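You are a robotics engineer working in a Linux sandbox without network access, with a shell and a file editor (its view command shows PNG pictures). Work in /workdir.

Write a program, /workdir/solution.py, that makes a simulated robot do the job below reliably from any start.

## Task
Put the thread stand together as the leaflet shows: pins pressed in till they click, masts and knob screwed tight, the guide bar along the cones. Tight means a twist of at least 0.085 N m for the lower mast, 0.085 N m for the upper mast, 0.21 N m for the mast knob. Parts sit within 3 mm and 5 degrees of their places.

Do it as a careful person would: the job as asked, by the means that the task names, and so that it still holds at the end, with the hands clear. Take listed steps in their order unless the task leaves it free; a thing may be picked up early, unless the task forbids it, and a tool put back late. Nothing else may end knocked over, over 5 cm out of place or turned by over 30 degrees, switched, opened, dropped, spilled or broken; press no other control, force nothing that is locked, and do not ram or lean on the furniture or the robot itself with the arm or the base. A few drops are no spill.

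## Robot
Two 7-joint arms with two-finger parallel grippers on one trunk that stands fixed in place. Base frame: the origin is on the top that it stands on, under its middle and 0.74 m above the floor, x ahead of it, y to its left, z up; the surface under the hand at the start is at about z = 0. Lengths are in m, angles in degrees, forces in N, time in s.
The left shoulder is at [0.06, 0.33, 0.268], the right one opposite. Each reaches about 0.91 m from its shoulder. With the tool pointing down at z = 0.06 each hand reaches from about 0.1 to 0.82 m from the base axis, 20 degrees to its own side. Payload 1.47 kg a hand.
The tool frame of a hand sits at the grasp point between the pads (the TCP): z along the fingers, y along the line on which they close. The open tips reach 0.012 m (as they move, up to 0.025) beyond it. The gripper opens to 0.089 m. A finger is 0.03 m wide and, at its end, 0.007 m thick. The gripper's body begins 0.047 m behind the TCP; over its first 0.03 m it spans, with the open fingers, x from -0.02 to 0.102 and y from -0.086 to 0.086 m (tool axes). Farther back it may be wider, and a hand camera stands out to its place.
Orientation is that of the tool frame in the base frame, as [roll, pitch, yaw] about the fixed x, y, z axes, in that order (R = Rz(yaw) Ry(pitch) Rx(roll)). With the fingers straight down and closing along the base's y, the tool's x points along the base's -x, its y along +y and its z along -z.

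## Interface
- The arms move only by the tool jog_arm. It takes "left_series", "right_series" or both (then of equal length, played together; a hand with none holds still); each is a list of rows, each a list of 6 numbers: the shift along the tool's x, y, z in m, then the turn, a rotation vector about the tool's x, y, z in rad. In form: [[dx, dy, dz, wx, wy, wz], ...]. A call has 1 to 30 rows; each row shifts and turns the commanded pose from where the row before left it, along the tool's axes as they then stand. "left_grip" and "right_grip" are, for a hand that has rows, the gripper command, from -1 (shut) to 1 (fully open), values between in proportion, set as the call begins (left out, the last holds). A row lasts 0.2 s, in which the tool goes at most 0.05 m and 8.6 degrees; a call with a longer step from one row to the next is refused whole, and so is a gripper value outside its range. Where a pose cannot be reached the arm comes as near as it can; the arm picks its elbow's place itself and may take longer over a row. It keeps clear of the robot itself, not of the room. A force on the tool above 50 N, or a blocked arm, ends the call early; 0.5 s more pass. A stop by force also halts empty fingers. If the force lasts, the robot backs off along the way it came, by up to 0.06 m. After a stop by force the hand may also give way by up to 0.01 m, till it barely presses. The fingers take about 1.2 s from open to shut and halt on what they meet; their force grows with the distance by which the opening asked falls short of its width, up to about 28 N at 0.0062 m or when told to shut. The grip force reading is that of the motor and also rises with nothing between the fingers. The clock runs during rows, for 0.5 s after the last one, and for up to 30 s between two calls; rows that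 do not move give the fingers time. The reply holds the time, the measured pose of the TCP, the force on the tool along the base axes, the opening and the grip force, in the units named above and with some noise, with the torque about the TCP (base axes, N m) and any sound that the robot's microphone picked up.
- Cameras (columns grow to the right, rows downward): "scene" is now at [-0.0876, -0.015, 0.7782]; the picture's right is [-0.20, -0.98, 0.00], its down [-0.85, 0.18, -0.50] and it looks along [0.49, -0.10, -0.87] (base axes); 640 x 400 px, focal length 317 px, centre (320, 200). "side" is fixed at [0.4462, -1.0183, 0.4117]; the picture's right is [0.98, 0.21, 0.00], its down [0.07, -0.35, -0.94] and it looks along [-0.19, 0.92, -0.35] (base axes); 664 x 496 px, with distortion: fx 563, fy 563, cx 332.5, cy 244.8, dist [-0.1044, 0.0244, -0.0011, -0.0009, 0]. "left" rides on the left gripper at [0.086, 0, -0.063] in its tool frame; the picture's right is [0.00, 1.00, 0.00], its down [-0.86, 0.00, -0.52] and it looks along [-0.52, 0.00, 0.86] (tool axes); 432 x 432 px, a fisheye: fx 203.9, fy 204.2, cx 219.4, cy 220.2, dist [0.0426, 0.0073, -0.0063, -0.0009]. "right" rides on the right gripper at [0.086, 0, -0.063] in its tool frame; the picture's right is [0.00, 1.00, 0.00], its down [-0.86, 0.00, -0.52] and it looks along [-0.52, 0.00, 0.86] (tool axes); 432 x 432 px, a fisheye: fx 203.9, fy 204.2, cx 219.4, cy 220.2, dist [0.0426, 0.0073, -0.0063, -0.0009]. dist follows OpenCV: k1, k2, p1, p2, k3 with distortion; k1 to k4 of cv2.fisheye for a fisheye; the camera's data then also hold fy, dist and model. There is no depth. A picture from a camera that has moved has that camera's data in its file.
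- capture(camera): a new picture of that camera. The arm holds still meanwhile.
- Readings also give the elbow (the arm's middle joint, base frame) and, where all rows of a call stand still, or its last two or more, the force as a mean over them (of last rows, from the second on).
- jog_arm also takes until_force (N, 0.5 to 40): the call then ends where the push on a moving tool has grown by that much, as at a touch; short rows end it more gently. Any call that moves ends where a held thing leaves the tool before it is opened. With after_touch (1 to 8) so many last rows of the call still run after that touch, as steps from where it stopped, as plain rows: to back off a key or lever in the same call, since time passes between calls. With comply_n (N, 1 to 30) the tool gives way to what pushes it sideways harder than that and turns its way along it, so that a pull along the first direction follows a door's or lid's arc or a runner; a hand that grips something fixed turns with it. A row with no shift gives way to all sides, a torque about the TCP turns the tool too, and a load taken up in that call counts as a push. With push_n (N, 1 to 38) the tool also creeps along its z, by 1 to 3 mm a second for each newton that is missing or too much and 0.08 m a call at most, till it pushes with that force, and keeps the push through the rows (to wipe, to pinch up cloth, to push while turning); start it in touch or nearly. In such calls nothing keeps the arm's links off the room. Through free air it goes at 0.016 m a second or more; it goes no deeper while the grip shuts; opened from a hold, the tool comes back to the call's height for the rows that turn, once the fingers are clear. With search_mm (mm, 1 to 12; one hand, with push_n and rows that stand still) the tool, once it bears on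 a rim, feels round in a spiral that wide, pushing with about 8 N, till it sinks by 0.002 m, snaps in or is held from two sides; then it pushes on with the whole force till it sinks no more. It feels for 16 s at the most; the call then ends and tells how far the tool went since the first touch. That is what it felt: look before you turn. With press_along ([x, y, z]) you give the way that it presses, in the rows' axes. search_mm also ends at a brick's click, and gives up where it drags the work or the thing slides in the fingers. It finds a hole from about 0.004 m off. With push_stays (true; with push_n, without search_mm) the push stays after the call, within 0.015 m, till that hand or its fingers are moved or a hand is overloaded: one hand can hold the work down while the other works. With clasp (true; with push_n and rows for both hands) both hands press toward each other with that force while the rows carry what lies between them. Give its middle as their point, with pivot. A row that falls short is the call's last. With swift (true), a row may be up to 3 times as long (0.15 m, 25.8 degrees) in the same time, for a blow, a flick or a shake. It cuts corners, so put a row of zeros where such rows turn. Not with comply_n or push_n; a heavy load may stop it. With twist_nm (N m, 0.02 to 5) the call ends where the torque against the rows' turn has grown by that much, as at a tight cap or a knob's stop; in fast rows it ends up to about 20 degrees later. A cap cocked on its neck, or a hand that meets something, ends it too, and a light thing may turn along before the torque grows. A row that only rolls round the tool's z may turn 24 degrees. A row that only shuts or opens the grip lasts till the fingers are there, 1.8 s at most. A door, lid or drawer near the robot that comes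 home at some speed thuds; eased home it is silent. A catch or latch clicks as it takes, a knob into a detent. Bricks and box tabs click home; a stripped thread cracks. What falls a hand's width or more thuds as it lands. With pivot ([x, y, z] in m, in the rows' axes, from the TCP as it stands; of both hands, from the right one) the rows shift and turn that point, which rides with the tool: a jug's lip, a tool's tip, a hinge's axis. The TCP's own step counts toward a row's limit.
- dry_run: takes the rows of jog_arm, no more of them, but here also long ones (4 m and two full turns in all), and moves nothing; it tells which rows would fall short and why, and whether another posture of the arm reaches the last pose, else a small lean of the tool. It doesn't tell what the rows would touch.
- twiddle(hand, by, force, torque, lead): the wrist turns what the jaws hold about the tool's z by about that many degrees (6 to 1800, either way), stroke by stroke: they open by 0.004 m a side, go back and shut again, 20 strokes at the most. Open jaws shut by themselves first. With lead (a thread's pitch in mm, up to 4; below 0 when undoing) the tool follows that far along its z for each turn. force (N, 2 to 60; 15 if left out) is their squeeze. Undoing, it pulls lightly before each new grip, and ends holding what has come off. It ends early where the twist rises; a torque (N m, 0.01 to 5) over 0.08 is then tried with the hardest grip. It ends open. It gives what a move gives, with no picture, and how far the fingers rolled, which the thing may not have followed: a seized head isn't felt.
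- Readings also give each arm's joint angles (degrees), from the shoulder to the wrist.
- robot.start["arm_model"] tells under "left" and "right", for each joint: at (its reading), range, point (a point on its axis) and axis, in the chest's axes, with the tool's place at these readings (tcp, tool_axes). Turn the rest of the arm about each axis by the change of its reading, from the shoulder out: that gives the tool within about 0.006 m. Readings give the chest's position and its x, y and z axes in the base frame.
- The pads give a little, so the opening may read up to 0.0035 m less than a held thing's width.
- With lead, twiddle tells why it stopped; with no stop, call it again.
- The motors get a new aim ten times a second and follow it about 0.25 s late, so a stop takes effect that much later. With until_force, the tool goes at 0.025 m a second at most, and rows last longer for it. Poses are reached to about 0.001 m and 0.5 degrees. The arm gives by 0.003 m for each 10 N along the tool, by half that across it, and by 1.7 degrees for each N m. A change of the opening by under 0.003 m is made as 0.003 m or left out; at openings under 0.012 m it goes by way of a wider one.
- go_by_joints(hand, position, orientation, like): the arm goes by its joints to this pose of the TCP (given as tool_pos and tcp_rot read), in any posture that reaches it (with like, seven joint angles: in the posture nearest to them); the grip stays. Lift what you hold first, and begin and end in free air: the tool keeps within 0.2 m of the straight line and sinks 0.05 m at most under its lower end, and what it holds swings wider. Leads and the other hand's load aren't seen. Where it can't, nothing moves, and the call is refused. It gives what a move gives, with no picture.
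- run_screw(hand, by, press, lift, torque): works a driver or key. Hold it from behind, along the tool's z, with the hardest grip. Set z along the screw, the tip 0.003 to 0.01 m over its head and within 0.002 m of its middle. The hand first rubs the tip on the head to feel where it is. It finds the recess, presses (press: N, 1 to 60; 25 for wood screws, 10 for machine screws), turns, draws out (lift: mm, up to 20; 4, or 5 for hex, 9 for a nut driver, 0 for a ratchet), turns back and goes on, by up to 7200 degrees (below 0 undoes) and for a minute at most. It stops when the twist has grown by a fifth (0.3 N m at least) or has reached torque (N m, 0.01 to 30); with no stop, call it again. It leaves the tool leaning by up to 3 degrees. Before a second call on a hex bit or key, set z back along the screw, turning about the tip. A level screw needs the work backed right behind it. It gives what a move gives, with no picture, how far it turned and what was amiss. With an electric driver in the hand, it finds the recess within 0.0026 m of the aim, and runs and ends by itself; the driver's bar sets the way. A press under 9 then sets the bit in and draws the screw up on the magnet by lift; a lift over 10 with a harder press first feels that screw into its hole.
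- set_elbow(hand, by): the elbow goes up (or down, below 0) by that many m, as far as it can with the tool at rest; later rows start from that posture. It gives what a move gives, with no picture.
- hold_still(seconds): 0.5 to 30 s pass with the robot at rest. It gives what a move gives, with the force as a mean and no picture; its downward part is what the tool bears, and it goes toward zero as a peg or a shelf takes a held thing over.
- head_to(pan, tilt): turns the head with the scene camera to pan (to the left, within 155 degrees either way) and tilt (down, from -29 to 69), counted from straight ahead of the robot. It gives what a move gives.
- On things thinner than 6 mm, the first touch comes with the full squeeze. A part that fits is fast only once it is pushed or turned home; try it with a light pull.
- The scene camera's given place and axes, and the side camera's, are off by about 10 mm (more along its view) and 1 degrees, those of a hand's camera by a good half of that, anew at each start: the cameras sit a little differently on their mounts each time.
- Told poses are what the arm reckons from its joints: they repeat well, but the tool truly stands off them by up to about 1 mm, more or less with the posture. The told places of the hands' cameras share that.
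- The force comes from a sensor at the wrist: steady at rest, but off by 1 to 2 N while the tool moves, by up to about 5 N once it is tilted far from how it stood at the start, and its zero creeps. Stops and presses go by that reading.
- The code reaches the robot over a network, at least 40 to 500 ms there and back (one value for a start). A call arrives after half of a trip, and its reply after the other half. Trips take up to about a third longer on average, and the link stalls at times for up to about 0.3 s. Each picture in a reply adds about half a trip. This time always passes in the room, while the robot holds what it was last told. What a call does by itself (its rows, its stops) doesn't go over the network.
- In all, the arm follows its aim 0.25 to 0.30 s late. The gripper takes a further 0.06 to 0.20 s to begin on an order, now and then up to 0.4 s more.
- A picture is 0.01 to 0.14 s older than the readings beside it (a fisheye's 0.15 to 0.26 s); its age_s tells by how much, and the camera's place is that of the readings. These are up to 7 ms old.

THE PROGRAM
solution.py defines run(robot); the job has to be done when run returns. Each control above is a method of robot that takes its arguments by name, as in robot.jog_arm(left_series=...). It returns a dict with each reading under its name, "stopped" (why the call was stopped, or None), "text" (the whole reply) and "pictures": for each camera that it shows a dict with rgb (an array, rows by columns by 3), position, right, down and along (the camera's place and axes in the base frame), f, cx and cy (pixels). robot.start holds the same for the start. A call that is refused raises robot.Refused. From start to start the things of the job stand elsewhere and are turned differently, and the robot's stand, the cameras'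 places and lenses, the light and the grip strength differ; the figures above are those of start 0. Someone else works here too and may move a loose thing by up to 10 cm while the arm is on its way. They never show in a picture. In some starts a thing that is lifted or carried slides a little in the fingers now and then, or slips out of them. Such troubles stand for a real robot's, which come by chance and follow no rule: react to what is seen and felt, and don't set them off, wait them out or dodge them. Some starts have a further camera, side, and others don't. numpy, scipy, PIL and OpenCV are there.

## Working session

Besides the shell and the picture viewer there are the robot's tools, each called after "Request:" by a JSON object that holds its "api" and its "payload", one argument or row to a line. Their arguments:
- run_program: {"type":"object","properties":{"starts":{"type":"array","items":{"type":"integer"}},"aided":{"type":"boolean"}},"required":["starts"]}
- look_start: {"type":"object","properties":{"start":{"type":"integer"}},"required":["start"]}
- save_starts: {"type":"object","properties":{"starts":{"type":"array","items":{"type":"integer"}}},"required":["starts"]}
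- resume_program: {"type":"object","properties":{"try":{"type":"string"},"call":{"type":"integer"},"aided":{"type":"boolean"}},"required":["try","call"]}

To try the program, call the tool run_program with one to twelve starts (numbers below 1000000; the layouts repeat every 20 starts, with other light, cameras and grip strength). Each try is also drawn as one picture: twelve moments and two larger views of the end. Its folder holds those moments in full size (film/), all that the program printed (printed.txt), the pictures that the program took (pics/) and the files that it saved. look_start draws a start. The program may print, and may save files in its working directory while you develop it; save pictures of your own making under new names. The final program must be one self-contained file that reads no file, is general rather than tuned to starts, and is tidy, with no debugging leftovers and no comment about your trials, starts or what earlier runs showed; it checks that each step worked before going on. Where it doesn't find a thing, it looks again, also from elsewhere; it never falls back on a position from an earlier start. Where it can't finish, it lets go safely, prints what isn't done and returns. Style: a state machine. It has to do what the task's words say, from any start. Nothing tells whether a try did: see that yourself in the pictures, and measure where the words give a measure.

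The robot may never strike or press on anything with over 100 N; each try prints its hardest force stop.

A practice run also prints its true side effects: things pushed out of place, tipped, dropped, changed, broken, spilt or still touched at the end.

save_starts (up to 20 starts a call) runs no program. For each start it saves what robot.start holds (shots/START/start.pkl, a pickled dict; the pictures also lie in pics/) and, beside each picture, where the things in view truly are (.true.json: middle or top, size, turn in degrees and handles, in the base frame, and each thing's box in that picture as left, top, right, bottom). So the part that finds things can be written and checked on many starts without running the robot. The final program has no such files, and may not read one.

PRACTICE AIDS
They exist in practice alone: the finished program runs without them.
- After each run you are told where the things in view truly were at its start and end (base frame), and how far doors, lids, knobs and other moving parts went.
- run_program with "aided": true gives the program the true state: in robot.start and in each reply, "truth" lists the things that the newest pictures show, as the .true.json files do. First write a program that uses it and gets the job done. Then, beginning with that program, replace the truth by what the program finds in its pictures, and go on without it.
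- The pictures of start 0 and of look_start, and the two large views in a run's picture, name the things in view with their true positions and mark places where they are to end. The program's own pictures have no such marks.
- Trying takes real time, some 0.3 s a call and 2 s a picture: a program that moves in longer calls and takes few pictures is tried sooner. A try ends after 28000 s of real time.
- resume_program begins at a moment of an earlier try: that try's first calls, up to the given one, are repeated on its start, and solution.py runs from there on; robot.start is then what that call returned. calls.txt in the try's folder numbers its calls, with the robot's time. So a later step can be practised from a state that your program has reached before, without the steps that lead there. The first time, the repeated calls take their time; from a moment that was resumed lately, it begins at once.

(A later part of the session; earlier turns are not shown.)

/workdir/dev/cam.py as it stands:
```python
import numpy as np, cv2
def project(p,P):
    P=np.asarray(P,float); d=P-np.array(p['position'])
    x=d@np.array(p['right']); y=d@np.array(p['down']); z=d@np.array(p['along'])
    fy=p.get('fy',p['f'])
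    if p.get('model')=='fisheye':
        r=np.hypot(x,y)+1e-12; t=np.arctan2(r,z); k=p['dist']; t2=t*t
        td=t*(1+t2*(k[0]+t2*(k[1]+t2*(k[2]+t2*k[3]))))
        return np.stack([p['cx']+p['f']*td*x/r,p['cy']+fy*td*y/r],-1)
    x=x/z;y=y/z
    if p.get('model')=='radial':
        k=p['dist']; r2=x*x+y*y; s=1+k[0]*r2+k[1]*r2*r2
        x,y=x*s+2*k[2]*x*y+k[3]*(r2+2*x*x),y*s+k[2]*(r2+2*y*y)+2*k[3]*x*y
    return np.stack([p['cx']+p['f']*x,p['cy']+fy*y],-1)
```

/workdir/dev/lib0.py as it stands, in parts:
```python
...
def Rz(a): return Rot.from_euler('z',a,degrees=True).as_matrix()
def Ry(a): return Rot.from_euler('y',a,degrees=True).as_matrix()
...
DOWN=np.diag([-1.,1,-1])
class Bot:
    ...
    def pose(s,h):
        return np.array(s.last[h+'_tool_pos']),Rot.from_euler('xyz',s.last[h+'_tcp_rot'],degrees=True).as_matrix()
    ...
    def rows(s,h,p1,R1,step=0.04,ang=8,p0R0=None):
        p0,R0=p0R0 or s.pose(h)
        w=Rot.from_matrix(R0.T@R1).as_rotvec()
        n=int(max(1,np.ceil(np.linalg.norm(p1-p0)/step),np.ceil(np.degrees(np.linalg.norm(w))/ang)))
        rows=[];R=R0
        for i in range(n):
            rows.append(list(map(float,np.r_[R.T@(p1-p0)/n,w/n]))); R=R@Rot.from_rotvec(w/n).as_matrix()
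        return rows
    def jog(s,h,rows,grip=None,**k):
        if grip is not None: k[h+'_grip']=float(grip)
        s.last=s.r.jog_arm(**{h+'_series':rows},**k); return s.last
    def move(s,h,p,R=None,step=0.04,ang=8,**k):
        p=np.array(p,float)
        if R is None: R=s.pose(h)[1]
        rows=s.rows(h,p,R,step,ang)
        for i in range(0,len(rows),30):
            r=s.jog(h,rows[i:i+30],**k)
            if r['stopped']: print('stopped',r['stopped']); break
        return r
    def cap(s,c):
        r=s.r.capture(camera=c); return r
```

View /workdir/pics/m.png

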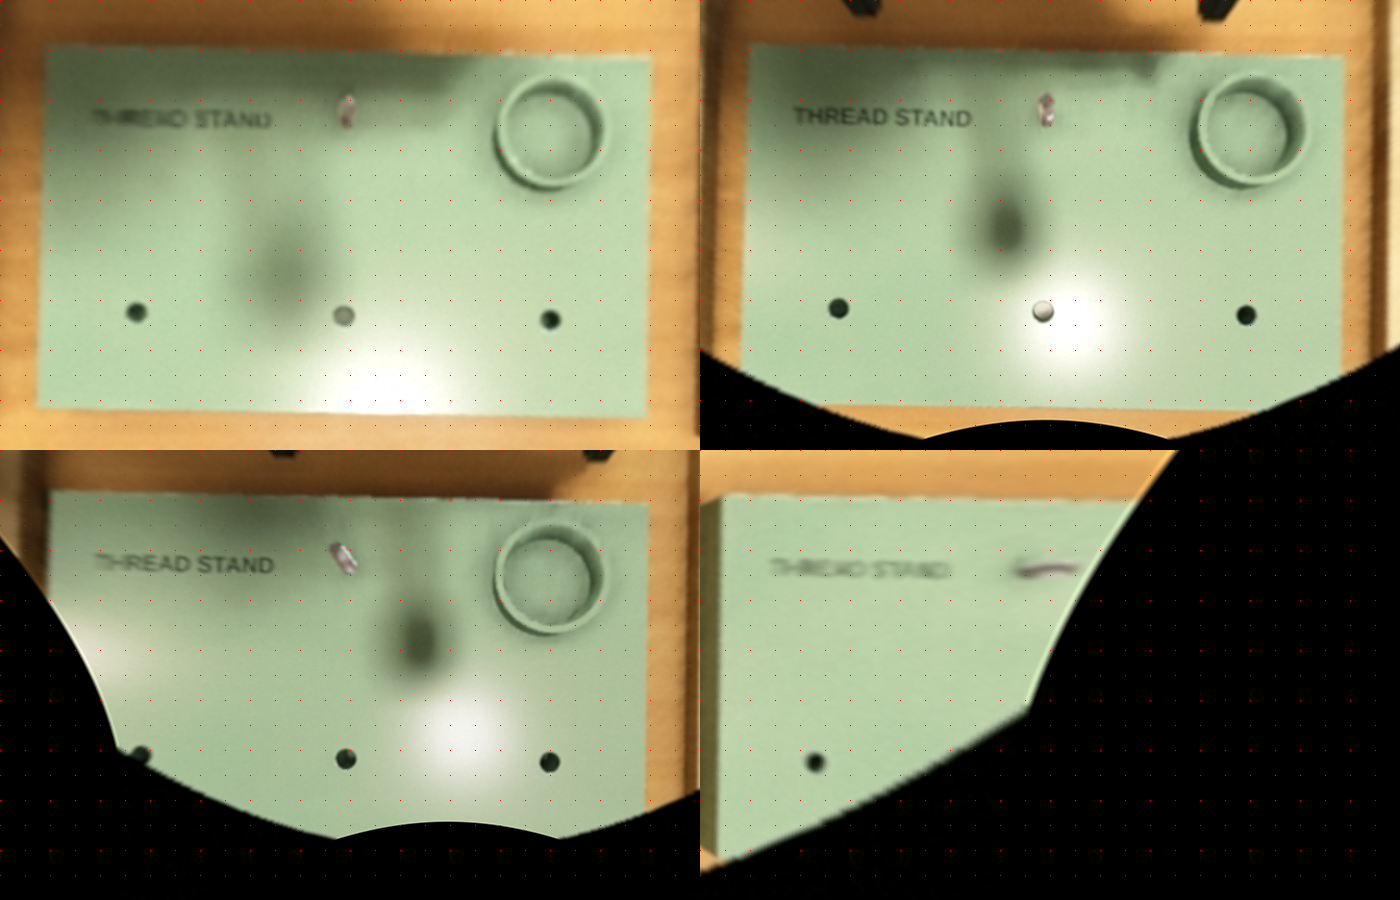

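```bash
cd /workdir; cat >> dev/lib0.py <<'E'
    def show(s,h,tag=''):
        r=s.last; head=r['text'].split('clock:')[0].strip()
        extra={k:v for k,v in r.items() if not(k.startswith(('left','right','chest','head')) or k in('text','stopped','clock','truth','pictures'))}
        print(f"[{tag}] t={r['clock']} p={r[h+'_tool_pos']} rot={r[h+'_tcp_rot']} F={r[h+'_force']} M={r[h+'_moment']} w={r[h+'_grip_width']} g={r[h+'_finger_force']} j7={r[h+'_joint angles'][6]}",head,extra)
    def go(s,h,p,R=None,**k):
        p=np.array(p,float)
        if R is None: R=s.pose(h)[1]
        s.move(h,p,R,**k)
        for i in range(2):
            q,Q=s.pose(h)
            if np.linalg.norm(q-p)<3e-4 and Rot.from_matrix(Q.T@R).magnitude()<.003: break
            s.jog(h,[[0]*6]); s.move(h,p,R)
    def grip(s,h,w): s.jog(h,[[0]*6],grip=np.clip(w/0.089*2-1,-1,1))
    def touch(s,h,d,f=3,**k):
        n=int(np.ceil(d/0.004)); s.jog(h,[[0,0,d/n,0,0,0]]*n,until_force=f,**k)
    def truth(s,names,cam='scene'):
        r=s.cap(cam)
        for t in r['truth']:
            if any(n in t['name'] for n in names): print('   ',t['name'],t['centre'],t['yaw'],t['tilt'],t['foot_top_z'],{k:v for k,v in t.items() if k not in('name','centre','yaw','tilt','foot_top_z','size','box')})
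        return r
E
cat > solution.py <<'E'
exec(open('/workdir/dev/lib0.py').read())
def run(robot):
    b=Bot(robot)
    T=robot.start['truth']
    g=lambda n:[np.array(t['centre']) for t in T if n in t['name']]
    base=g('base')[0]; base[2]=0
    b.move('right',[0.3,-0.25,0.3])
    h='left'
    pins=sorted(g('cone pin'),key=lambda p:p[1])
    for i,u in enumerate((-0.085,0,0.085)):
        p=pins[i]
        b.go(h,[p[0],p[1],0.16],DOWN,grip=-0.2); b.cap(h)
        b.go(h,[p[0],p[1],0.09],DOWN); b.show(h,'at pin')
        b.grip(h,0); b.show(h,'gripped'); b.cap(h)
        b.move(h,[p[0],p[1],0.14],DOWN,step=0.01); b.show(h,'lifted'); b.cap(h)
        q=base+[-0.035+0.002*i,u,0]
        b.go(h,q+[0,0,0.115],DOWN); b.cap(h)
        b.touch(h,0.035,3); b.show(h,'touch')
        b.jog(h,[[0]*6]*5,push_n=30,search_mm=5); b.show(h,'search')
        b.truth(['cone pin'],h)
        b.jog(h,[[0,0,-0.001,0,0,0]]*3); b.show(h,'pull')
        b.grip(h,0.03); b.move(h,b.pose(h)[0]+[0,0,0.06])
    hs=g('holder')
    for i,u in enumerate((-0.085,0,0.085)):
        p=hs[i]
        b.go(h,[p[0],p[1],0.16],DOWN,grip=0.4); b.cap(h)
        b.go(h,[p[0],p[1],p[2]+0.015],DOWN); b.show(h,'at holder')
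        b.grip(h,0); b.show(h,'gripped'); b.cap(h)
        b.move(h,[p[0],p[1],0.16],DOWN,step=0.02); b.show(h,'lifted'); b.cap(h)
        q=base+[-0.035+0.002*i,u,0]
        b.go(h,q+[0,0,0.135],DOWN); b.cap(h)
        b.touch(h,0.09,4); b.show(h,'touch')
        if b.pose(h)[0][2]>0.07:
            b.jog(h,[[0]*6]*5,push_n=8,search_mm=5); b.show(h,'search')
            b.touch(h,0.09,4); b.show(h,'touch')
        b.truth(['holder'],h)
        b.grip(h,0.06); b.move(h,b.pose(h)[0]+[0,0,0.1])
    p=g('cushion')[0]
    b.go(h,[p[0],p[1],0.16],DOWN,grip=0.4); b.cap(h)
    b.go(h,[p[0],p[1],0.045],DOWN); b.show(h,'at cushion')
    b.grip(h,0); b.show(h,'gripped'); b.cap(h)
    b.move(h,[p[0],p[1],0.16],DOWN,step=0.02); b.show(h,'lifted'); b.cap(h)
    q=base+[0.045,-0.085,0]; R=Rz(-28)@DOWN
    b.go(h,q+[0,0,0.16],R); b.cap(h); b.go(h,q+[0,0,0.085],R)
    b.touch(h,0.04,4); b.show(h,'touch');b.truth(['cushion'],h)
    b.grip(h,0.06); b.move(h,b.pose(h)[0]+[0,0,0.12]); b.move(h,[0.3,0.35,0.25],DOWN)
    b.truth(['cushion','pin','holder','base'])
E
```

```text
(no output)
```

Request:
{"api": "run_program", "payload": {
  "starts": [17],
  "aided": true
}}

```text
start 17: the program ran to its end; ended at 273 s after 195 calls; force stops 0; side effects: none; picture: runs/006_start17/film.png
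truly, at the start (base frame, m): thread stand base middle [0.234, 0.044, 0.017], turned -90.0 degrees; cone holder middle [0.224, 0.472, 0.018], turned 91.0 degrees; quilting thread cone middle [0.324, -0.243, 0.058], turned 11.0 degrees; cone holder middle [0.2, 0.314, 0.026], turned -90.0 degrees; quilting thread cone middle [0.35, -0.353, 0.058], turned 37.0 degrees; cone holder middle [0.188, 0.239, 0.026], turned -90.0 degrees; quilting thread cone middle [0.347, -0.155, 0.058], turned -90.0 degrees; stand pincushion middle [0.265, 0.279, 0.027], turned -90.0 degrees; guide bar middle [0.179, -0.246, 0.022], turned -90.0 degrees; cone pin middle [0.331, 0.378, 0.053], turned -90.0 degrees; cone pin middle [0.33, 0.313, 0.053], turned -90.0 degrees; cone pin middle [0.33, 0.248, 0.053], turned -90.0 degrees; lower mast middle [0.249, -0.161, 0.067], turned -90.0 degrees; upper mast middle [0.248, -0.331, 0.06], turned -90.0 degrees; mast knob middle [0.246, -0.273, 0.019], turned 151.0 degrees; thread stand leaflet middle [0.52, 0.121, 0.133], turned -88.0 degrees
truly, at the end (base frame, m): thread stand base middle [0.234, 0.044, 0.017], turned -90.0 degrees; cone holder middle [0.224, 0.472, 0.018], turned 91.0 degrees; quilting thread cone middle [0.324, -0.243, 0.058], turned 11.0 degrees; cone holder middle [0.2, 0.314, 0.026], turned -90.0 degrees; quilting thread cone middle [0.35, -0.353, 0.058], turned 37.0 degrees; cone holder middle [0.101, 0.246, 0.019], turned -111.0 degrees; quilting thread cone middle [0.347, -0.155, 0.058], turned -90.0 degrees; stand pincushion middle [0.274, -0.039, 0.044], turned -117.0 degrees; guide bar middle [0.179, -0.246, 0.022], turned -90.0 degrees; cone pin middle [0.2, 0.131, 0.051], turned -81.0 degrees; cone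 pin middle [0.198, 0.045, 0.051], turned -70.0 degrees; cone pin middle [0.198, -0.04, 0.051], turned -79.0 degrees; lower mast middle [0.249, -0.161, 0.067], turned -90.0 degrees; upper mast middle [0.248, -0.331, 0.06], turned -90.0 degrees; mast knob middle [0.246, -0.273, 0.019], turned 151.0 degrees; pin board middle [0.26, 0.314, 0.011], turned -90.0 degrees
g=27.8 j7=-93.1  {}
stopped stopped in row 1 (left hand): the held thing left the tool; the commanded pose is now the measured one
[touch] t=219.5 p=[0.2068, 0.1268, 0.1206] rot=[-179.5, 0.5, -179.8] F=[0.0, 0.1, -0.5] M=[-0.02, -0.01, 0.01] w=0.0 g=22.3 j7=-78.1  {'stopped in row 5 (left hand)': "the force on the tool changed by as much as was asked; the commanded pose now lies on the row's line, as far along as the tool got"}
[search] t=236.7 p=[0.2108, 0.1299, 0.1181] rot=[-179.2, 0.3, -179.7] F=[-1.5, -0.7, 7.2] M=[-0.03, 0.04, 0.03] w=0.0 g=22.6 j7=-80.3  {'the left tool went since the first touch': [0.0031, 0.0044, -0.002]}
[touch] t=237.7 p=[0.2114, 0.1297, 0.1184] rot=[-179.1, 0.3, -179.6] F=[-0.3, 0.0, 0.5] M=[-0.04, -0.01, 0.01] w=0.0 g=22.4 j7=-80.5  {'stopped in row 2 (left hand)': "the force on the tool changed by as much as was asked; the commanded pose now lies on the row's line, as far along as the tool got"}
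    cone holder [0.224, 0.472, 0.018] 91.0 0 [0.0, 0.035] {}
    cone holder [0.2, 0.314, 0.026] -90.0 0 [0.008, 0.043] {}
    cone holder [0.101, 0.246, 0.019] -111.0 103 [-0.016, 0.054] {}
[at cushion] t=249.9 p=[0.2651, 0.279, 0.0451] rot=[179.9, -0.1, -180.0] F=[-0.5, -0.5, -0.1] M=[0.07, -0.07, 0.01] w=0.0623 g=0.2 j7=-114.4  {}
[gripped] t=252.0 p=[0.265, 0.2789, 0.0452] rot=[179.9, -0.1, -180.0] F=[0.0, -0.1, 0.1] M=[0.0, 0.01, 0.01] w=0.0389 g=27.3 j7=-114.4  {}
[lifted] t=254.1 p=[0.2655, 0.279, 0.1607] rot=[180.0, -0.1, -180.0] F=[-0.3, 0.0, -0.8] M=[-0.01, -0.04, 0.0] w=0.0389 g=27.3 j7=-109.7  {}
[touch] t=266.2 p=[0.2792, -0.0416, 0.065] rot=[179.9, -0.2, 151.8] F=[-0.5, 0.4, 0.6] M=[-0.03, -0.02, 0.0] w=0.0389 g=27.4 j7=-100.8  {'stopped in row 7 (left hand)': "the force on the tool changed by as much as was asked; the commanded pose now lies on the row's line, as far along as the tool got"}
    stand pincushion [0.279, -0.041, 0.047] -119.0 0 [0.027, 0.066] {}
    thread stand base [0.234, 0.044, 0.017] -90.0 0 [0.0, 0.034] {}
    cone holder [0.224, 0.472, 0.018] 91.0 0 [0.0, 0.035] {}
    cone holder [0.2, 0.314, 0.026] -90.0 0 [0.008, 0.043] {}
    cone holder [0.101, 0.246, 0.019] -111.0 103 [-0.016, 0.054] {}
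    stand pincushion [0.274, -0.039, 0.044] -117.0 20 [0.019, 0.069] {}
    cone pin [0.2, 0.131, 0.051] -81.0 3 [0.008, 0.094] {}
    cone pin [0.198, 0.045, 0.051] -70.0 1 [0.008, 0.094] {}
    cone pin [0.198, -0.04, 0.051] -79.0 1 [0.008, 0.094] {}
    pin board [0.26, 0.314, 0.011] -90.0 0 [0.0, 0.022] {}
```

```bash
cd /workdir; cut -c1-330 runs/006_start17/printed.txt | sed 's/; the commanded pose now.*//' | head -64
```

```text
[at pin] t=11.8 p=[0.3302, 0.2475, 0.0894] rot=[-179.9, 0.0, -179.7] F=[0.3, -0.4, -0.1] M=[0.07, 0.03, 0.0] w=0.0361 g=0.1 j7=-149.9  {}
[gripped] t=13.4 p=[0.33, 0.2476, 0.089] rot=[-179.9, 0.0, -179.7] F=[-0.2, 0.1, 0.2] M=[-0.01, -0.02, 0.0] w=0.008 g=27.9 j7=-149.9  {}
[lifted] t=15.4 p=[0.3299, 0.2483, 0.1413] rot=[-179.8, 0.1, 179.7] F=[0.2, 0.2, -0.4] M=[-0.04, 0.02, 0.0] w=0.008 g=27.7 j7=-149.9  {}
[touch] t=24.4 p=[0.1992, -0.0411, 0.0988] rot=[-180.0, 0.0, 179.9] F=[-0.3, 0.4, 0.6] M=[-0.03, -0.04, 0.01] w=0.008 g=27.4 j7=-110.9  {'stopped in row 6 (left hand)': "the force on the tool changed by as much as was asked
[search] t=33.8 p=[0.1982, -0.0416, 0.048] rot=[-179.7, -0.6, 179.7] F=[0.4, -0.2, 0.6] M=[0.03, -0.06, 0.01] w=0.008 g=27.9 j7=-111.1  {'the left tool went since the first touch': [-0.0011, -0.0002, -0.051], 'heard': 'snap', 'stopped in row 5 (left hand)': 'it sank and bears again, or is held from two sides; the commanded pose 
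    cone pin [0.331, 0.378, 0.053] -90.0 0 [0.01, 0.095] {}
    cone pin [0.33, 0.313, 0.053] -90.0 0 [0.01, 0.095] {}
    cone pin [0.198, -0.041, 0.051] -90.0 0 [0.008, 0.093] {}
[pull] t=35.2 p=[0.1982, -0.0416, 0.048] rot=[-179.7, -0.6, 179.7] F=[1.5, -3.4, -7.8] M=[-0.05, -0.06, 0.0] w=0.008 g=27.8 j7=-111.2  {}
[at pin] t=48.0 p=[0.3304, 0.3132, 0.0905] rot=[179.8, -0.3, 180.0] F=[-0.3, 0.0, -0.3] M=[0.0, -0.04, 0.0] w=0.0357 g=0.2 j7=-159.1  {}
[gripped] t=49.6 p=[0.3304, 0.3132, 0.0904] rot=[179.8, -0.3, 180.0] F=[-0.2, 0.0, -0.2] M=[0.0, -0.03, 0.0] w=0.008 g=27.4 j7=-159.1  {}
[lifted] t=51.3 p=[0.3295, 0.3124, 0.1398] rot=[179.8, 0.0, -179.9] F=[-0.1, 0.2, -0.8] M=[-0.03, -0.01, 0.0] w=0.008 g=28.6 j7=-158.6  {}
[touch] t=58.6 p=[0.2007, 0.044, 0.1001] rot=[-179.7, 0.0, -179.9] F=[-0.5, 0.5, 0.7] M=[0.02, -0.02, 0.01] w=0.008 g=27.9 j7=-117.3  {'stopped in row 6 (left hand)': "the force on the tool changed by as much as was asked
[search] t=73.5 p=[0.1973, 0.0433, 0.0479] rot=[-180.0, 0.7, 180.0] F=[-0.3, -0.1, 0.7] M=[-0.02, -0.02, 0.03] w=0.008 g=27.7 j7=-115.0  {'the left tool went since the first touch': [-0.0037, -0.0001, -0.0521], 'heard': 'snap', 'stopped in row 5 (left hand)': 'it sank and bears again, or is held from two sides; the commanded pos
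    cone pin [0.331, 0.378, 0.053] -90.0 0 [0.01, 0.095] {}
    cone pin [0.199, 0.044, 0.051] -82.0 0 [0.008, 0.093] {}
    cone pin [0.199, -0.04, 0.051] -89.0 1 [0.008, 0.094] {}
[pull] t=74.8 p=[0.1973, 0.0433, 0.0479] rot=[-179.9, 0.7, 180.0] F=[1.4, -3.2, -8.6] M=[-0.13, -0.07, 0.01] w=0.008 g=28.0 j7=-115.1  {}
[at pin] t=88.0 p=[0.3307, 0.3781, 0.09] rot=[-179.8, 0.2, 179.9] F=[0.0, -0.7, -0.4] M=[0.09, -0.01, 0.01] w=0.0357 g=0.0 j7=-167.0  {}
[gripped] t=89.6 p=[0.331, 0.3781, 0.0899] rot=[-179.7, -0.1, -179.7] F=[-0.2, 0.2, -0.3] M=[-0.01, -0.04, 0.01] w=0.008 g=28.1 j7=-166.8  {}
[lifted] t=91.6 p=[0.3311, 0.3777, 0.1408] rot=[179.8, 0.0, 179.7] F=[-0.4, 0.0, -0.3] M=[0.0, -0.07, 0.0] w=0.008 g=27.7 j7=-166.7  {}
[touch] t=99.2 p=[0.2029, 0.1295, 0.1001] rot=[179.9, -0.2, -179.9] F=[0.1, 0.1, 0.1] M=[0.0, -0.05, 0.01] w=0.008 g=27.6 j7=-123.0  {'stopped in row 6 (left hand)': "the force on the tool changed by as much as was asked
[search] t=112.6 p=[0.199, 0.1285, 0.048] rot=[180.0, 0.1, 179.6] F=[-0.7, -0.1, 0.5] M=[0.01, -0.04, 0.01] w=0.008 g=27.8 j7=-122.5  {'the left tool went since the first touch': [-0.0041, -0.0008, -0.0518], 'heard': 'snap', 'stopped in row 5 (left hand)': 'it sank and bears again, or is held from two sides; the commanded pose i
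    cone pin [0.199, 0.129, 0.051] -85.0 0 [0.008, 0.093] {}
    cone pin [0.199, 0.045, 0.051] -80.0 2 [0.008, 0.094] {}
    cone pin [0.198, -0.041, 0.051] -89.0 1 [0.008, 0.094] {}
[pull] t=113.9 p=[0.1989, 0.1286, 0.048] rot=[-179.9, 0.1, 179.6] F=[2.1, -3.5, -9.3] M=[-0.06, -0.09, 0.01] w=0.008 g=27.9 j7=-122.4  {}
[at holder] t=125.4 p=[0.2087, 0.2674, 0.131] rot=[180.0, 0.1, 179.6] F=[-0.3, 0.2, -0.8] M=[-0.02, -0.04, 0.0] w=0.0623 g=0.1 j7=-143.1  {}
[gripped] t=127.2 p=[0.2097, 0.2675, 0.1308] rot=[179.9, 0.1, 179.6] F=[-0.2, -0.1, -0.4] M=[0.02, -0.03, 0.0] w=0.0 g=20.7 j7=-143.2  {}
[lifted] t=128.2 p=[0.2097, 0.2675, 0.1308] rot=[180.0, 0.1, 179.6] F=[-0.1, 0.1, -0.4] M=[-0.01, -0.02, 0.0] w=0.0 g=20.9 j7=-143.2  {}
[touch] t=137.2 p=[0.1984, -0.0415, 0.1177] rot=[-179.6, -0.4, -179.9] F=[-0.2, -0.3, -0.2] M=[0.01, -0.05, 0.0] w=0.0 g=22.2 j7=-111.4  {'stopped in row 7 (left hand)': "the force on the tool changed by as much as was asked
[search] t=154.4 p=[0.2037, -0.0461, 0.1175] rot=[-179.4, -0.4, -179.9] F=[-1.8, 0.8, 7.2] M=[0.04, 0.01, 0.02] w=0.0 g=22.3 j7=-111.9  {'the left tool went since the first touch': [0.0045, -0.003, 0.0]}
[touch] t=155.5 p=[0.2041, -0.046, 0.1182] rot=[-179.2, -0.3, 180.0] F=[-0.5, -0.3, 1.7] M=[0.01, -0.05, -0.01] w=0.0 g=20.5 j7=-112.1  {'stopped in row 2 (left hand)': "the force on the tool changed by as much as was asked
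    cone holder [0.224, 0.472, 0.018] 91.0 0 [0.0, 0.035] {}
    cone holder [0.2, 0.314, 0.026] -90.0 0 [0.008, 0.043] {}
    cone holder [0.188, 0.239, 0.026] -90.0 0 [0.008, 0.043] {}
[at holder] t=168.6 p=[0.2008, 0.271, 0.1536] rot=[-179.9, 0.1, 179.9] F=[-0.2, -0.2, -0.5] M=[0.03, -0.04, 0.0] w=0.0628 g=0.0 j7=-140.4  {}
[gripped] t=170.2 p=[0.2008, 0.271, 0.1536] rot=[-179.9, 0.1, 179.9] F=[-0.2, -0.3, -0.1] M=[0.04, -0.03, 0.0] w=0.0 g=15.4 j7=-140.4  {}
[lifted] t=171.1 p=[0.2008, 0.271, 0.1536] rot=[-179.9, 0.1, 179.9] F=[-0.1, 0.0, -0.5] M=[0.0, -0.02, 0.0] w=0.0 g=15.4 j7=-140.4  {}
[touch] t=178.3 p=[0.2016, 0.044, 0.118] rot=[179.9, -0.1, 179.8] F=[-0.8, -0.1, 0.6] M=[0.02, -0.07, -0.01] w=0.0 g=22.3 j7=-115.7  {'stopped in row 7 (left hand)': "the force on the tool changed by as much as was asked
[search] t=195.5 p=[0.1989, 0.0379, 0.1174] rot=[-179.8, 0.1, 179.9] F=[0.2, 0.5, 6.8] M=[-0.01, -0.04, 0.01] w=0.0 g=21.6 j7=-115.0  {'the left tool went since the first touch': [-0.0026, -0.0043, -0.0002]}
[touch] t=196.5 p=[0.1987, 0.0385, 0.1177] rot=[-179.7, 0.1, 179.9] F=[-0.4, -0.6, 1.3] M=[0.06, -0.04, 0.0] w=0.0 g=15.1 j7=-115.1  {'stopped in row 2 (left hand)': "the force on the tool changed by as much as was asked
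    cone holder [0.224, 0.472, 0.018] 91.0 0 [0.0, 0.035] {}
    cone holder [0.2, 0.314, 0.026] -90.0 0 [0.008, 0.043] {}
    cone holder [0.188, 0.239, 0.026] -90.0 0 [0.008, 0.043] {}
[at holder] t=209.6 p=[0.1911, 0.2371, 0.0646] rot=[179.7, -0.9, -180.0] F=[-0.2, 0.0, -0.5] M=[-0.01, -0.03, 0.01] w=0.0633 g=0.1 j7=-96.3  {}
[gripped] t=211.2 p=[0.1911, 0.237, 0.0646] rot=[179.7, -0.8, -180.0] F=[-0.4, -0.1, -0.2] M=[0.01, -0.06, 0.0] w=0.0336 g=27.9 j7=-96.3  {}
[lifted] t=213.0 p=[0.1866, 0.2388, 0.1609] rot=[-179.9, 0.2, -179.9] F=[-0.1, 0.0, -0.7] M=[-0.01, -0.02, 0.0] w=0.0336 g=27.8 j7=-93.1  {}
stopped stopped in row 1 (left hand): the held thing left the tool; the commanded pose is now the measured one
[touch] t=219.5 p=[0.2068, 0.1268, 0.1206] rot=[-179.5, 0.5, -179.8] F=[0.0, 0.1, -0.5] M=[-0.02, -0.01, 0.01] w=0.0 g=22.3 j7=-78.1  {'stopped in row 5 (left hand)': "the force on the tool changed by as much as was asked
[search] t=236.7 p=[0.2108, 0.1299, 0.1181] rot=[-179.2, 0.3, -179.7] F=[-1.5, -0.7, 7.2] M=[-0.03, 0.04, 0.03] w=0.0 g=22.6 j7=-80.3  {'the left tool went since the first touch': [0.0031, 0.0044, -0.002]}
[touch] t=237.7 p=[0.2114, 0.1297, 0.1184] rot=[-179.1, 0.3, -179.6] F=[-0.3, 0.0, 0.5] M=[-0.04, -0.01, 0.01] w=0.0 g=22.4 j7=-80.5  {'stopped in row 2 (left hand)': "the force on the tool changed by as much as was asked
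    cone holder [0.224, 0.472, 0.018] 91.0 0 [0.0, 0.035] {}
    cone holder [0.2, 0.314, 0.026] -90.0 0 [0.008, 0.043] {}
    cone holder [0.101, 0.246, 0.019] -111.0 103 [-0.016, 0.054] {}
[at cushion] t=249.9 p=[0.2651, 0.279, 0.0451] rot=[179.9, -0.1, -180.0] F=[-0.5, -0.5, -0.1] M=[0.07, -0.07, 0.01] w=0.0623 g=0.2 j7=-114.4  {}
[gripped] t=252.0 p=[0.265, 0.2789, 0.0452] rot=[179.9, -0.1, -180.0] F=[0.0, -0.1, 0.1] M=[0.0, 0.01, 0.01] w=0.0389 g=27.3 j7=-114.4  {}
[lifted] t=254.1 p=[0.2655, 0.279, 0.1607] rot=[180.0, -0.1, -180.0] F=[-0.3, 0.0, -0.8] M=[-0.01, -0.04, 0.0] w=0.0389 g=27.3 j7=-109.7  {}
[touch] t=266.2 p=[0.2792, -0.0416, 0.065] rot=[179.9, -0.2, 151.8] F=[-0.5, 0.4, 0.6] M=[-0.03, -0.02, 0.0] w=0.0389 g=27.4 j7=-100.8  {'stopped in row 7 (left hand)': "the force on the tool changed by as much as was asked
    stand pincushion [0.279, -0.041, 0.047] -119.0 0 [0.027, 0.066] {}
    thread stand base [0.234, 0.044, 0.017] -90.0 0 [0.0, 0.034] {}
    cone holder [0.224, 0.472, 0.018] 91.0 0 [0.0, 0.035] {}
    cone holder [0.2, 0.314, 0.026] -90.0 0 [0.008, 0.043] {}
    cone holder [0.101, 0.246, 0.019] -111.0 103 [-0.016, 0.054] {}
```

View /workdir/runs/006_start17/film.png

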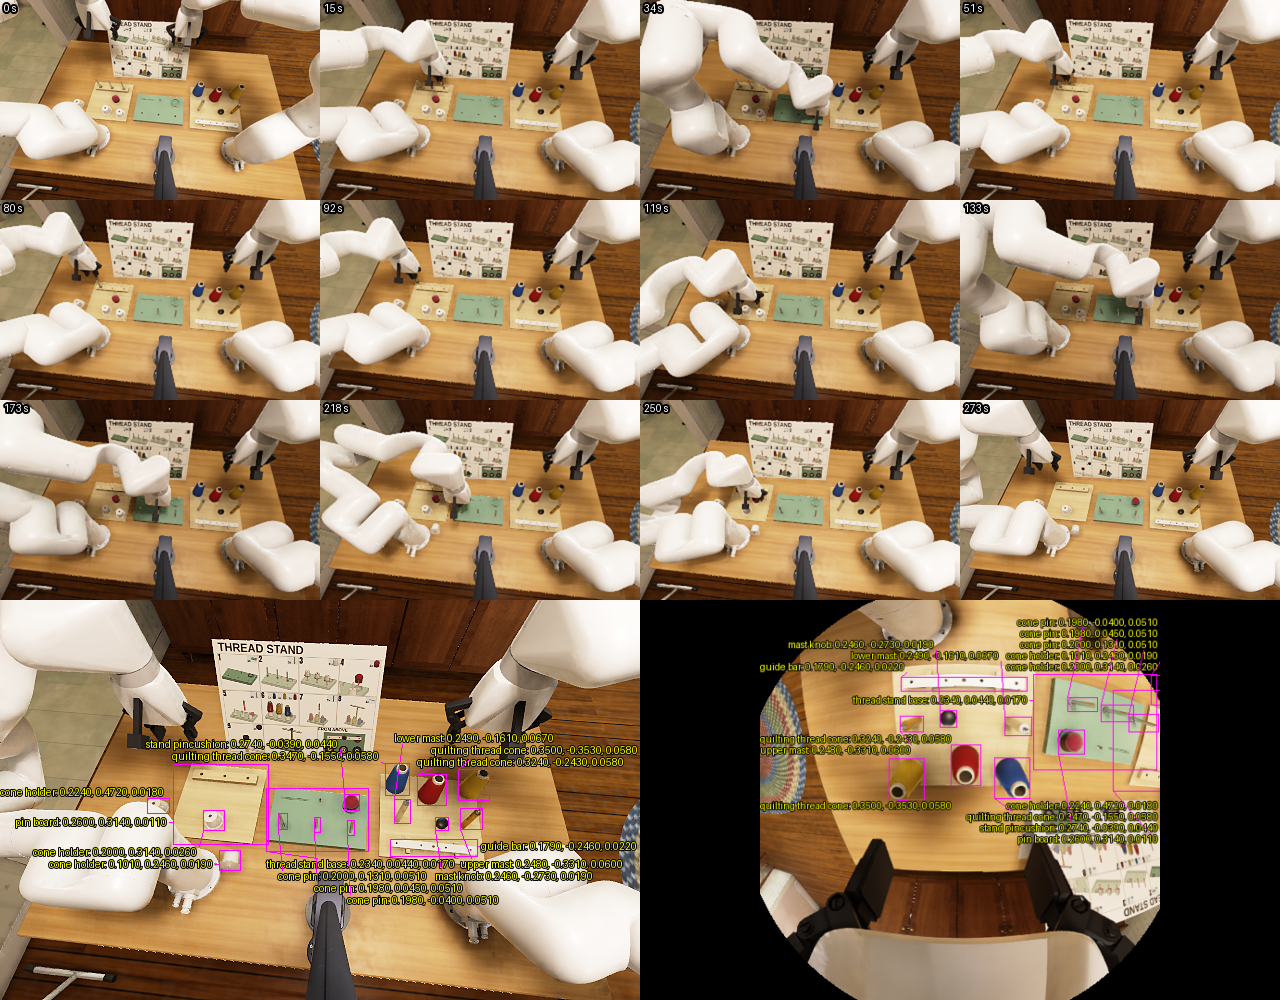

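```bash
cd /workdir
cat > solution.py <<'E'
exec(open('/workdir/dev/lib0.py').read())
def run(robot):
    b=Bot(robot)
    T=robot.start['truth']
    print([ (t['name'],t['centre']) for t in T if 'holder' in t['name']])
    print([m for m in dir(robot) if not m.startswith('_')])
    h='left'
    c=np.array([0.041,0.431,0.04])
    def dry(h,poses):
        p0,R0=b.pose(h); rows=[]
        for p,R in poses:
            rows.append(list(map(float,np.r_[R0.T@(p-p0),Rot.from_matrix(R0.T@R).as_rotvec()]))); p0,R0=p,R
        t=time.time(); r=robot.dry_run(**{h+'_series':rows}); return r,time.time()-t
    first=True
    for tilt in (0,20,40):
      for yaw in (-80,10,100):
        R=Rz(100)@Ry(tilt)@Rz(yaw-100)@DOWN
        r,t=dry(h,[(np.array([0.06,0.62,0.25]),R),(c-R[:,2]*0.08,R),(c,R)])
        if first: print(r); first=False
        print(tilt,yaw,round(t,2),r['text'])
E
```

```text
(no output)
```

Request:
{"api": "run_program", "payload": {
  "starts": [9],
  "aided": true
}}

```text
start 9: the program ran to its end; ended at 1 s after 9 calls; force stops 0; side effects: none; picture: runs/007_start9/film.png
truly, at the start (base frame, m): thread stand base middle [0.25, 0.034, 0.017], turned -84.0 degrees; cone holder middle [0.041, 0.431, 0.018], turned -82.0 degrees; quilting thread cone middle [0.396, -0.242, 0.058], turned -84.0 degrees; cone holder middle [0.221, 0.335, 0.026], turned 21.0 degrees; quilting thread cone middle [0.398, -0.445, 0.022], turned 8.0 degrees; cone holder middle [0.181, 0.223, 0.026], turned -84.0 degrees; quilting thread cone middle [0.386, -0.15, 0.058], turned -84.0 degrees; stand pincushion middle [0.255, 0.237, 0.027], turned -64.0 degrees; guide bar middle [0.229, -0.26, 0.022], turned -84.0 degrees; cone pin middle [0.307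, 0.377, 0.053], turned -84.0 degrees; cone pin middle [0.314, 0.313, 0.053], turned -84.0 degrees; cone pin middle [0.321, 0.248, 0.053], turned -84.0 degrees; lower mast middle [0.289, -0.168, 0.067], turned -84.0 degrees; upper mast middle [0.308, -0.337, 0.06], turned -84.0 degrees; mast knob middle [0.28, -0.424, 0.011], turned -3.0 degrees; thread stand leaflet middle [0.507, 0.135, 0.133], turned -85.0 degrees
truly, at the end (base frame, m): thread stand base middle [0.25, 0.034, 0.017], turned -84.0 degrees; cone holder middle [0.041, 0.431, 0.018], turned -82.0 degrees; quilting thread cone middle [0.396, -0.242, 0.058], turned -84.0 degrees; cone holder middle [0.221, 0.335, 0.026], turned 21.0 degrees; quilting thread cone middle [0.398, -0.445, 0.022], turned 8.0 degrees; cone holder middle [0.181, 0.223, 0.026], turned -84.0 degrees; quilting thread cone middle [0.386, -0.15, 0.058], turned -84.0 degrees; stand pincushion middle [0.255, 0.237, 0.027], turned -64.0 degrees; guide bar middle [0.229, -0.26, 0.022], turned -84.0 degrees; cone pin middle [0.307, 0.377, 0.053], turned -84.0 degrees; cone pin middle [0.314, 0.313, 0.053], turned -84.0 degrees; cone pin middle [0.321, 0.248, 0.053], turned -84.0 degrees; lower mast middle [0.289, -0.168, 0.067], turned -84.0 degrees; upper mast middle [0.308, -0.337, 0.06], turned -84.0 degrees; mast knob middle [0.28, -0.424, 0.011], turned -3.0 degrees; thread stand leaflet middle [0.507, 0.135, 0.133], turned -85.0 degrees
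': [0.016, 0.016, 0.085], 'yaw': -84.0, 'tilt': 0, 'foot_top_z': [0.01, 0.095]}, {'name': 'cone pin', 'centre': [0.314, 0.313, 0.053], 'size': [0.016, 0.016, 0.085], 'yaw': -84.0, 'tilt': 0, 'foot_top_z': [0.01, 0.095]}, {'name': 'cone pin', 'centre': [0.321, 0.248, 0.053], 'size': [0.016, 0.016, 0.085], 'yaw': -84.0, 'tilt': 0, 'foot_top_z': [0.01, 0.095]}, {'name': 'lower mast', 'centre': [0.289, -0.168, 0.067], 'size': [0.016, 0.016, 0.118], 'yaw': -84.0, 'tilt': 0, 'foot_top_z': [0.008, 0.126]}, {'name': 'upper mast', 'centre': [0.308, -0.337, 0.06], 'size': [0.016, 0.016, 0.103], 'yaw': -84.0, 'tilt': 0, 'foot_top_z': [0.008, 0.111]}, {'name': 'mast knob', 'centre': [0.28, -0.424, 0.011], 'size': [0.03, 0.03, 0.021], 'yaw': -3.0, 'tilt': 0, 'foot_top_z': [0.0, 0.021]}, {'name': 'thread stand leaflet', 'centre': [0.507, 0.135, 0.133], 'size': [0.42, 0.193, 0.265], 'yaw': -85.0, 'tilt': 0, 'foot_top_z': [0.0, 0.265]}], 'pictures': {}}
0 -80 0.43 left hand would fall short: row 2, 3 (row 2: the arm would meet the robot's body; short by 0.042 m and 0.0 degrees; no clear posture reaches the last pose from here; it does with the tool turned by [-9.0, -12.0, 0.0] degrees about the base axes)
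0 10 0.59 left hand would fall short: row 2, 3 (row 2: the arm would meet the robot's body; short by 0.061 m and 0.0 degrees; no clear posture reaches the last pose from here)
0 100 0.74 left hand would fall short: row 2, 3 (row 2: the arm would meet the robot's body; short by 0.104 m and 0.0 degrees; no clear posture reaches the last pose from here)
20 -80 0.19 every row is in reach
20 10 0.67 left hand would fall short: row 3 (row 3: the arm would meet the robot's body; short by 0.075 m and 0.0 degrees; no clear posture reaches the last pose from here)
20 100 0.76 left hand would fall short: row 2, 3 (row 2: the arm would meet the robot's body; short by 0.03 m and 0.0 degrees; no clear posture reaches the last pose from here; it does with the tool turned by [-17.0, -23.0, 7.0] degrees about the base axes)
40 -80 0.13 every row is in reach
40 10 0.48 left hand would fall short: row 3 (row 3: the arm would meet the robot's body; short by 0.023 m and 0.0 degrees; no clear posture reaches the last pose from here; it does with the tool turned by [-30.0, -5.0, 0.0] degrees about the base axes)
40 100 0.37 left hand would fall short: row 1 (row 1: joint 1, 7 at its end (1 is at the shoulder); short by 0.004 m and 2.0 degrees; another posture of the arm reaches the last pose)
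```

```bash
cd /workdir
python3 - <<'E'
s=open('dev/lib0.py').read()
s=s.replace("""print(f"[{tag}] t={r['clock']} p={r[h+'_tool_pos']} rot={r[h+'_tcp_rot']} F={r[h+'_force']} M={r[h+'_moment']} w={r[h+'_grip_width']} g={r[h+'_finger_force']} j7={r[h+'_joint angles'][6]}",head,extra)""",
"""print(f"[{tag}] t={r['clock']} p={r[h+'_tool_pos']} rot={r[h+'_tcp_rot']} F={r[h+'_force']} Mz={r[h+'_moment'][2]} w={r[h+'_grip_width']}",head,{k[:40]:(v.split('; the commanded')[0] if isinstance(v,str) else v) for k,v in extra.items()} or '')""")
open('dev/lib0.py','w').write(s)
E
cat > solution.py <<'E'
exec(open('/workdir/dev/lib0.py').read())
def run(robot):
    b=Bot(robot)
    T=robot.start['truth']
    g=lambda n:[np.array(t['centre']) for t in T if n in t['name']]
    base=g('base')[0]; base[2]=0
    b.move('left',[0.35,0.4,0.3])
    h='right'
    q=base+[0.045,0,0]
    def tw(**k):
        b.last=robot.twiddle(hand=h,**k); b.show(h,'twiddle %s'%k)
    for name,top,seat in (('lower',0.126,0.02),('upper',0.111,0.126)):
        p=g(name)[0]; R=Rz(0)@DOWN
        b.go(h,[p[0],p[1],0.2],R,grip=-0.1); b.cap(h)
        b.go(h,[p[0],p[1],top-0.012],R)
        b.grip(h,0); b.show(h,'gripped'); b.cap(h)
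        b.move(h,[p[0],p[1],top+0.02],R,step=0.005); b.show(h,'lifted'); b.cap(h)
        zz=seat+top-0.008-0.012
        b.move(h,[p[0],p[1],zz+0.06],R)
        b.go(h,q+[0,0,zz+0.06],R); b.go(h,q+[0,0,zz+0.025],R); b.cap(h)
        b.touch(h,0.035,2); b.show(h,'touch')
        b.jog(h,[[0]*6]*5,push_n=8,search_mm=4); b.show(h,'search')
        b.truth([name],h)
        tw(by=720,lead=1.0,torque=0.12); b.truth([name],h)
        tw(by=1800,lead=1.0,torque=0.12); b.truth([name],h)
        tw(by=1800,lead=1.0,torque=0.12); b.truth([name],h)
        b.grip(h,0.04); b.move(h,b.pose(h)[0]+[0,0,0.06])
    b.truth(['mast'])
E
```

```text
(no output)
```

Request:
{"api": "run_program", "payload": {
  "starts": [17],
  "aided": true
}}

```text
start 17: the program ran to its end; ended at 215 s after 78 calls; force stops 0; side effects: none; picture: runs/008_start17/film.png
truly, at the start (base frame, m): thread stand base middle [0.234, 0.044, 0.017], turned -90.0 degrees; cone holder middle [0.224, 0.472, 0.018], turned 91.0 degrees; quilting thread cone middle [0.324, -0.243, 0.058], turned 11.0 degrees; cone holder middle [0.2, 0.314, 0.026], turned -90.0 degrees; quilting thread cone middle [0.35, -0.353, 0.058], turned 37.0 degrees; cone holder middle [0.188, 0.239, 0.026], turned -90.0 degrees; quilting thread cone middle [0.347, -0.155, 0.058], turned -90.0 degrees; stand pincushion middle [0.265, 0.279, 0.027], turned -90.0 degrees; guide bar middle [0.179, -0.246, 0.022], turned -90.0 degrees; cone pin middle [0.331, 0.378, 0.053], turned -90.0 degrees; cone pin middle [0.33, 0.313, 0.053], turned -90.0 degrees; cone pin middle [0.33, 0.248, 0.053], turned -90.0 degrees; lower mast middle [0.249, -0.161, 0.067], turned -90.0 degrees; upper mast middle [0.248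, -0.331, 0.06], turned -90.0 degrees; mast knob middle [0.246, -0.273, 0.019], turned 151.0 degrees; thread stand leaflet middle [0.52, 0.121, 0.133], turned -88.0 degrees
truly, at the end (base frame, m): thread stand base middle [0.234, 0.044, 0.017], turned -90.0 degrees; cone holder middle [0.224, 0.472, 0.018], turned 91.0 degrees; quilting thread cone middle [0.324, -0.243, 0.058], turned 11.0 degrees; cone holder middle [0.2, 0.314, 0.026], turned -90.0 degrees; quilting thread cone middle [0.35, -0.353, 0.058], turned 37.0 degrees; cone holder middle [0.188, 0.239, 0.026], turned -90.0 degrees; quilting thread cone middle [0.347, -0.155, 0.058], turned -90.0 degrees; stand pincushion middle [0.265, 0.279, 0.027], turned -90.0 degrees; guide bar middle [0.179, -0.246, 0.022], turned -90.0 degrees; cone pin middle [0.331, 0.378, 0.053], turned -90.0 degrees; cone pin middle [0.33, 0.313, 0.053], turned -90.0 degrees; cone pin middle [0.33, 0.248, 0.053], turned -90.0 degrees; lower mast middle [0.279, 0.044, 0.079], turned -89.0 degrees; upper mast middle [0.277, 0.002, 0.072], turned -101.0 degrees; mast knob middle [0.246, -0.273, 0.019], turned 151.0 degrees; thread stand leaflet middle [0.52, 0.121, 0.133], turned -88.0 degrees
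2] Mz=-0.01 w=0.0161  {'the right tool went since the first touc': [0.0004, -0.0003, -0.0006]}
    lower mast [0.279, 0.043, 0.083] -91.0 0 [0.024, 0.142] {}
[twiddle {'by': 720, 'lead': 1.0, 'torque': 0.12}] t=85.4 p=[0.2788, 0.0433, 0.1274] rot=[-179.5, 1.5, -0.9] F=[0.2, 0.1, 0.0] Mz=0.0 w=0.0248  {'fingers rolled': 720.0, 'strokes': 5}
    lower mast [0.279, 0.044, 0.081] -90.0 0 [0.022, 0.14] {}
[twiddle {'by': 1800, 'lead': 1.0, 'torque': 0.12}] t=142.4 p=[0.2785, 0.0437, 0.1249] rot=[-179.2, 1.0, 56.5] F=[0.1, 0.0, -0.3] Mz=0.01 w=0.0248  {'fingers rolled': 710.0, 'strokes': 7}
    lower mast [0.279, 0.044, 0.079] -85.0 0 [0.02, 0.138] {}
[twiddle {'by': 1800, 'lead': 1.0, 'torque': 0.12}] t=154.3 p=[0.2783, 0.0438, 0.1247] rot=[-179.6, 1.1, 54.1] F=[0.2, -0.5, -0.4] Mz=0.01 w=0.0248  {'fingers rolled': 2.0, 'strokes': 2}
    lower mast [0.279, 0.044, 0.079] -89.0 0 [0.02, 0.138] {}
[gripped] t=169.4 p=[0.2482, -0.3307, 0.0996] rot=[179.9, -0.4, 179.8] F=[0.2, 0.2, -0.2] Mz=0.01 w=0.0161  
[lifted] t=171.5 p=[0.2474, -0.3308, 0.1309] rot=[-179.8, 0.1, -179.9] F=[0.1, -0.2, -0.6] Mz=0.0 w=0.0161  
stopped stopped in row 10 (right hand): the held thing left the tool; the commanded pose is now the measured one
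[touch] t=185.3 p=[0.2794, 0.0436, 0.2073] rot=[-180.0, 0.2, -179.8] F=[0.3, 0.1, -0.3] Mz=0.01 w=0.0  
[search] t=205.1 p=[0.2807, 0.0414, 0.1624] rot=[179.5, 0.5, 180.0] F=[3.6, 0.8, 7.8] Mz=-0.01 w=0.0  {'the right tool went since the first touc': [0.0011, -0.0024, 0.0002]}
    upper mast [0.277, 0.002, 0.072] -101.0 0 [0.02, 0.123] {}
[twiddle {'by': 720, 'lead': 1.0, 'torque': 0.12}] t=207.4 p=[0.28, 0.0404, 0.1625] rot=[-179.9, 0.0, -179.8] F=[0.0, 0.2, 0.4] Mz=0.0 w=0.0  {'fingers rolled': 0.0, 'strokes': 0}
    upper mast [0.277, 0.002, 0.072] -101.0 0 [0.02, 0.123] {}
[twiddle {'by': 1800, 'lead': 1.0, 'torque': 0.12}] t=209.6 p=[0.2801, 0.0405, 0.1625] rot=[-179.9, 0.0, -179.8] F=[0.1, 0.0, -0.1] Mz=0.0 w=0.0  {'fingers rolled': 0.0, 'strokes': 0}
    upper mast [0.277, 0.002, 0.072] -101.0 0 [0.02, 0.123] {}
[twiddle {'by': 1800, 'lead': 1.0, 'torque': 0.12}] t=211.8 p=[0.2801, 0.0405, 0.1625] rot=[-179.9, 0.0, -179.8] F=[0.1, 0.1, -0.2] Mz=0.0 w=0.0  {'fingers rolled': 0.0, 'strokes': 0}
    upper mast [0.277, 0.002, 0.072] -101.0 0 [0.02, 0.123] {}
    lower mast [0.279, 0.044, 0.079] -89.0 0 [0.02, 0.138] {}
    upper mast [0.277, 0.002, 0.072] -101.0 0 [0.02, 0.123] {}
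    mast knob [0.246, -0.273, 0.019] 151.0 0 [0.008, 0.029] {}
```

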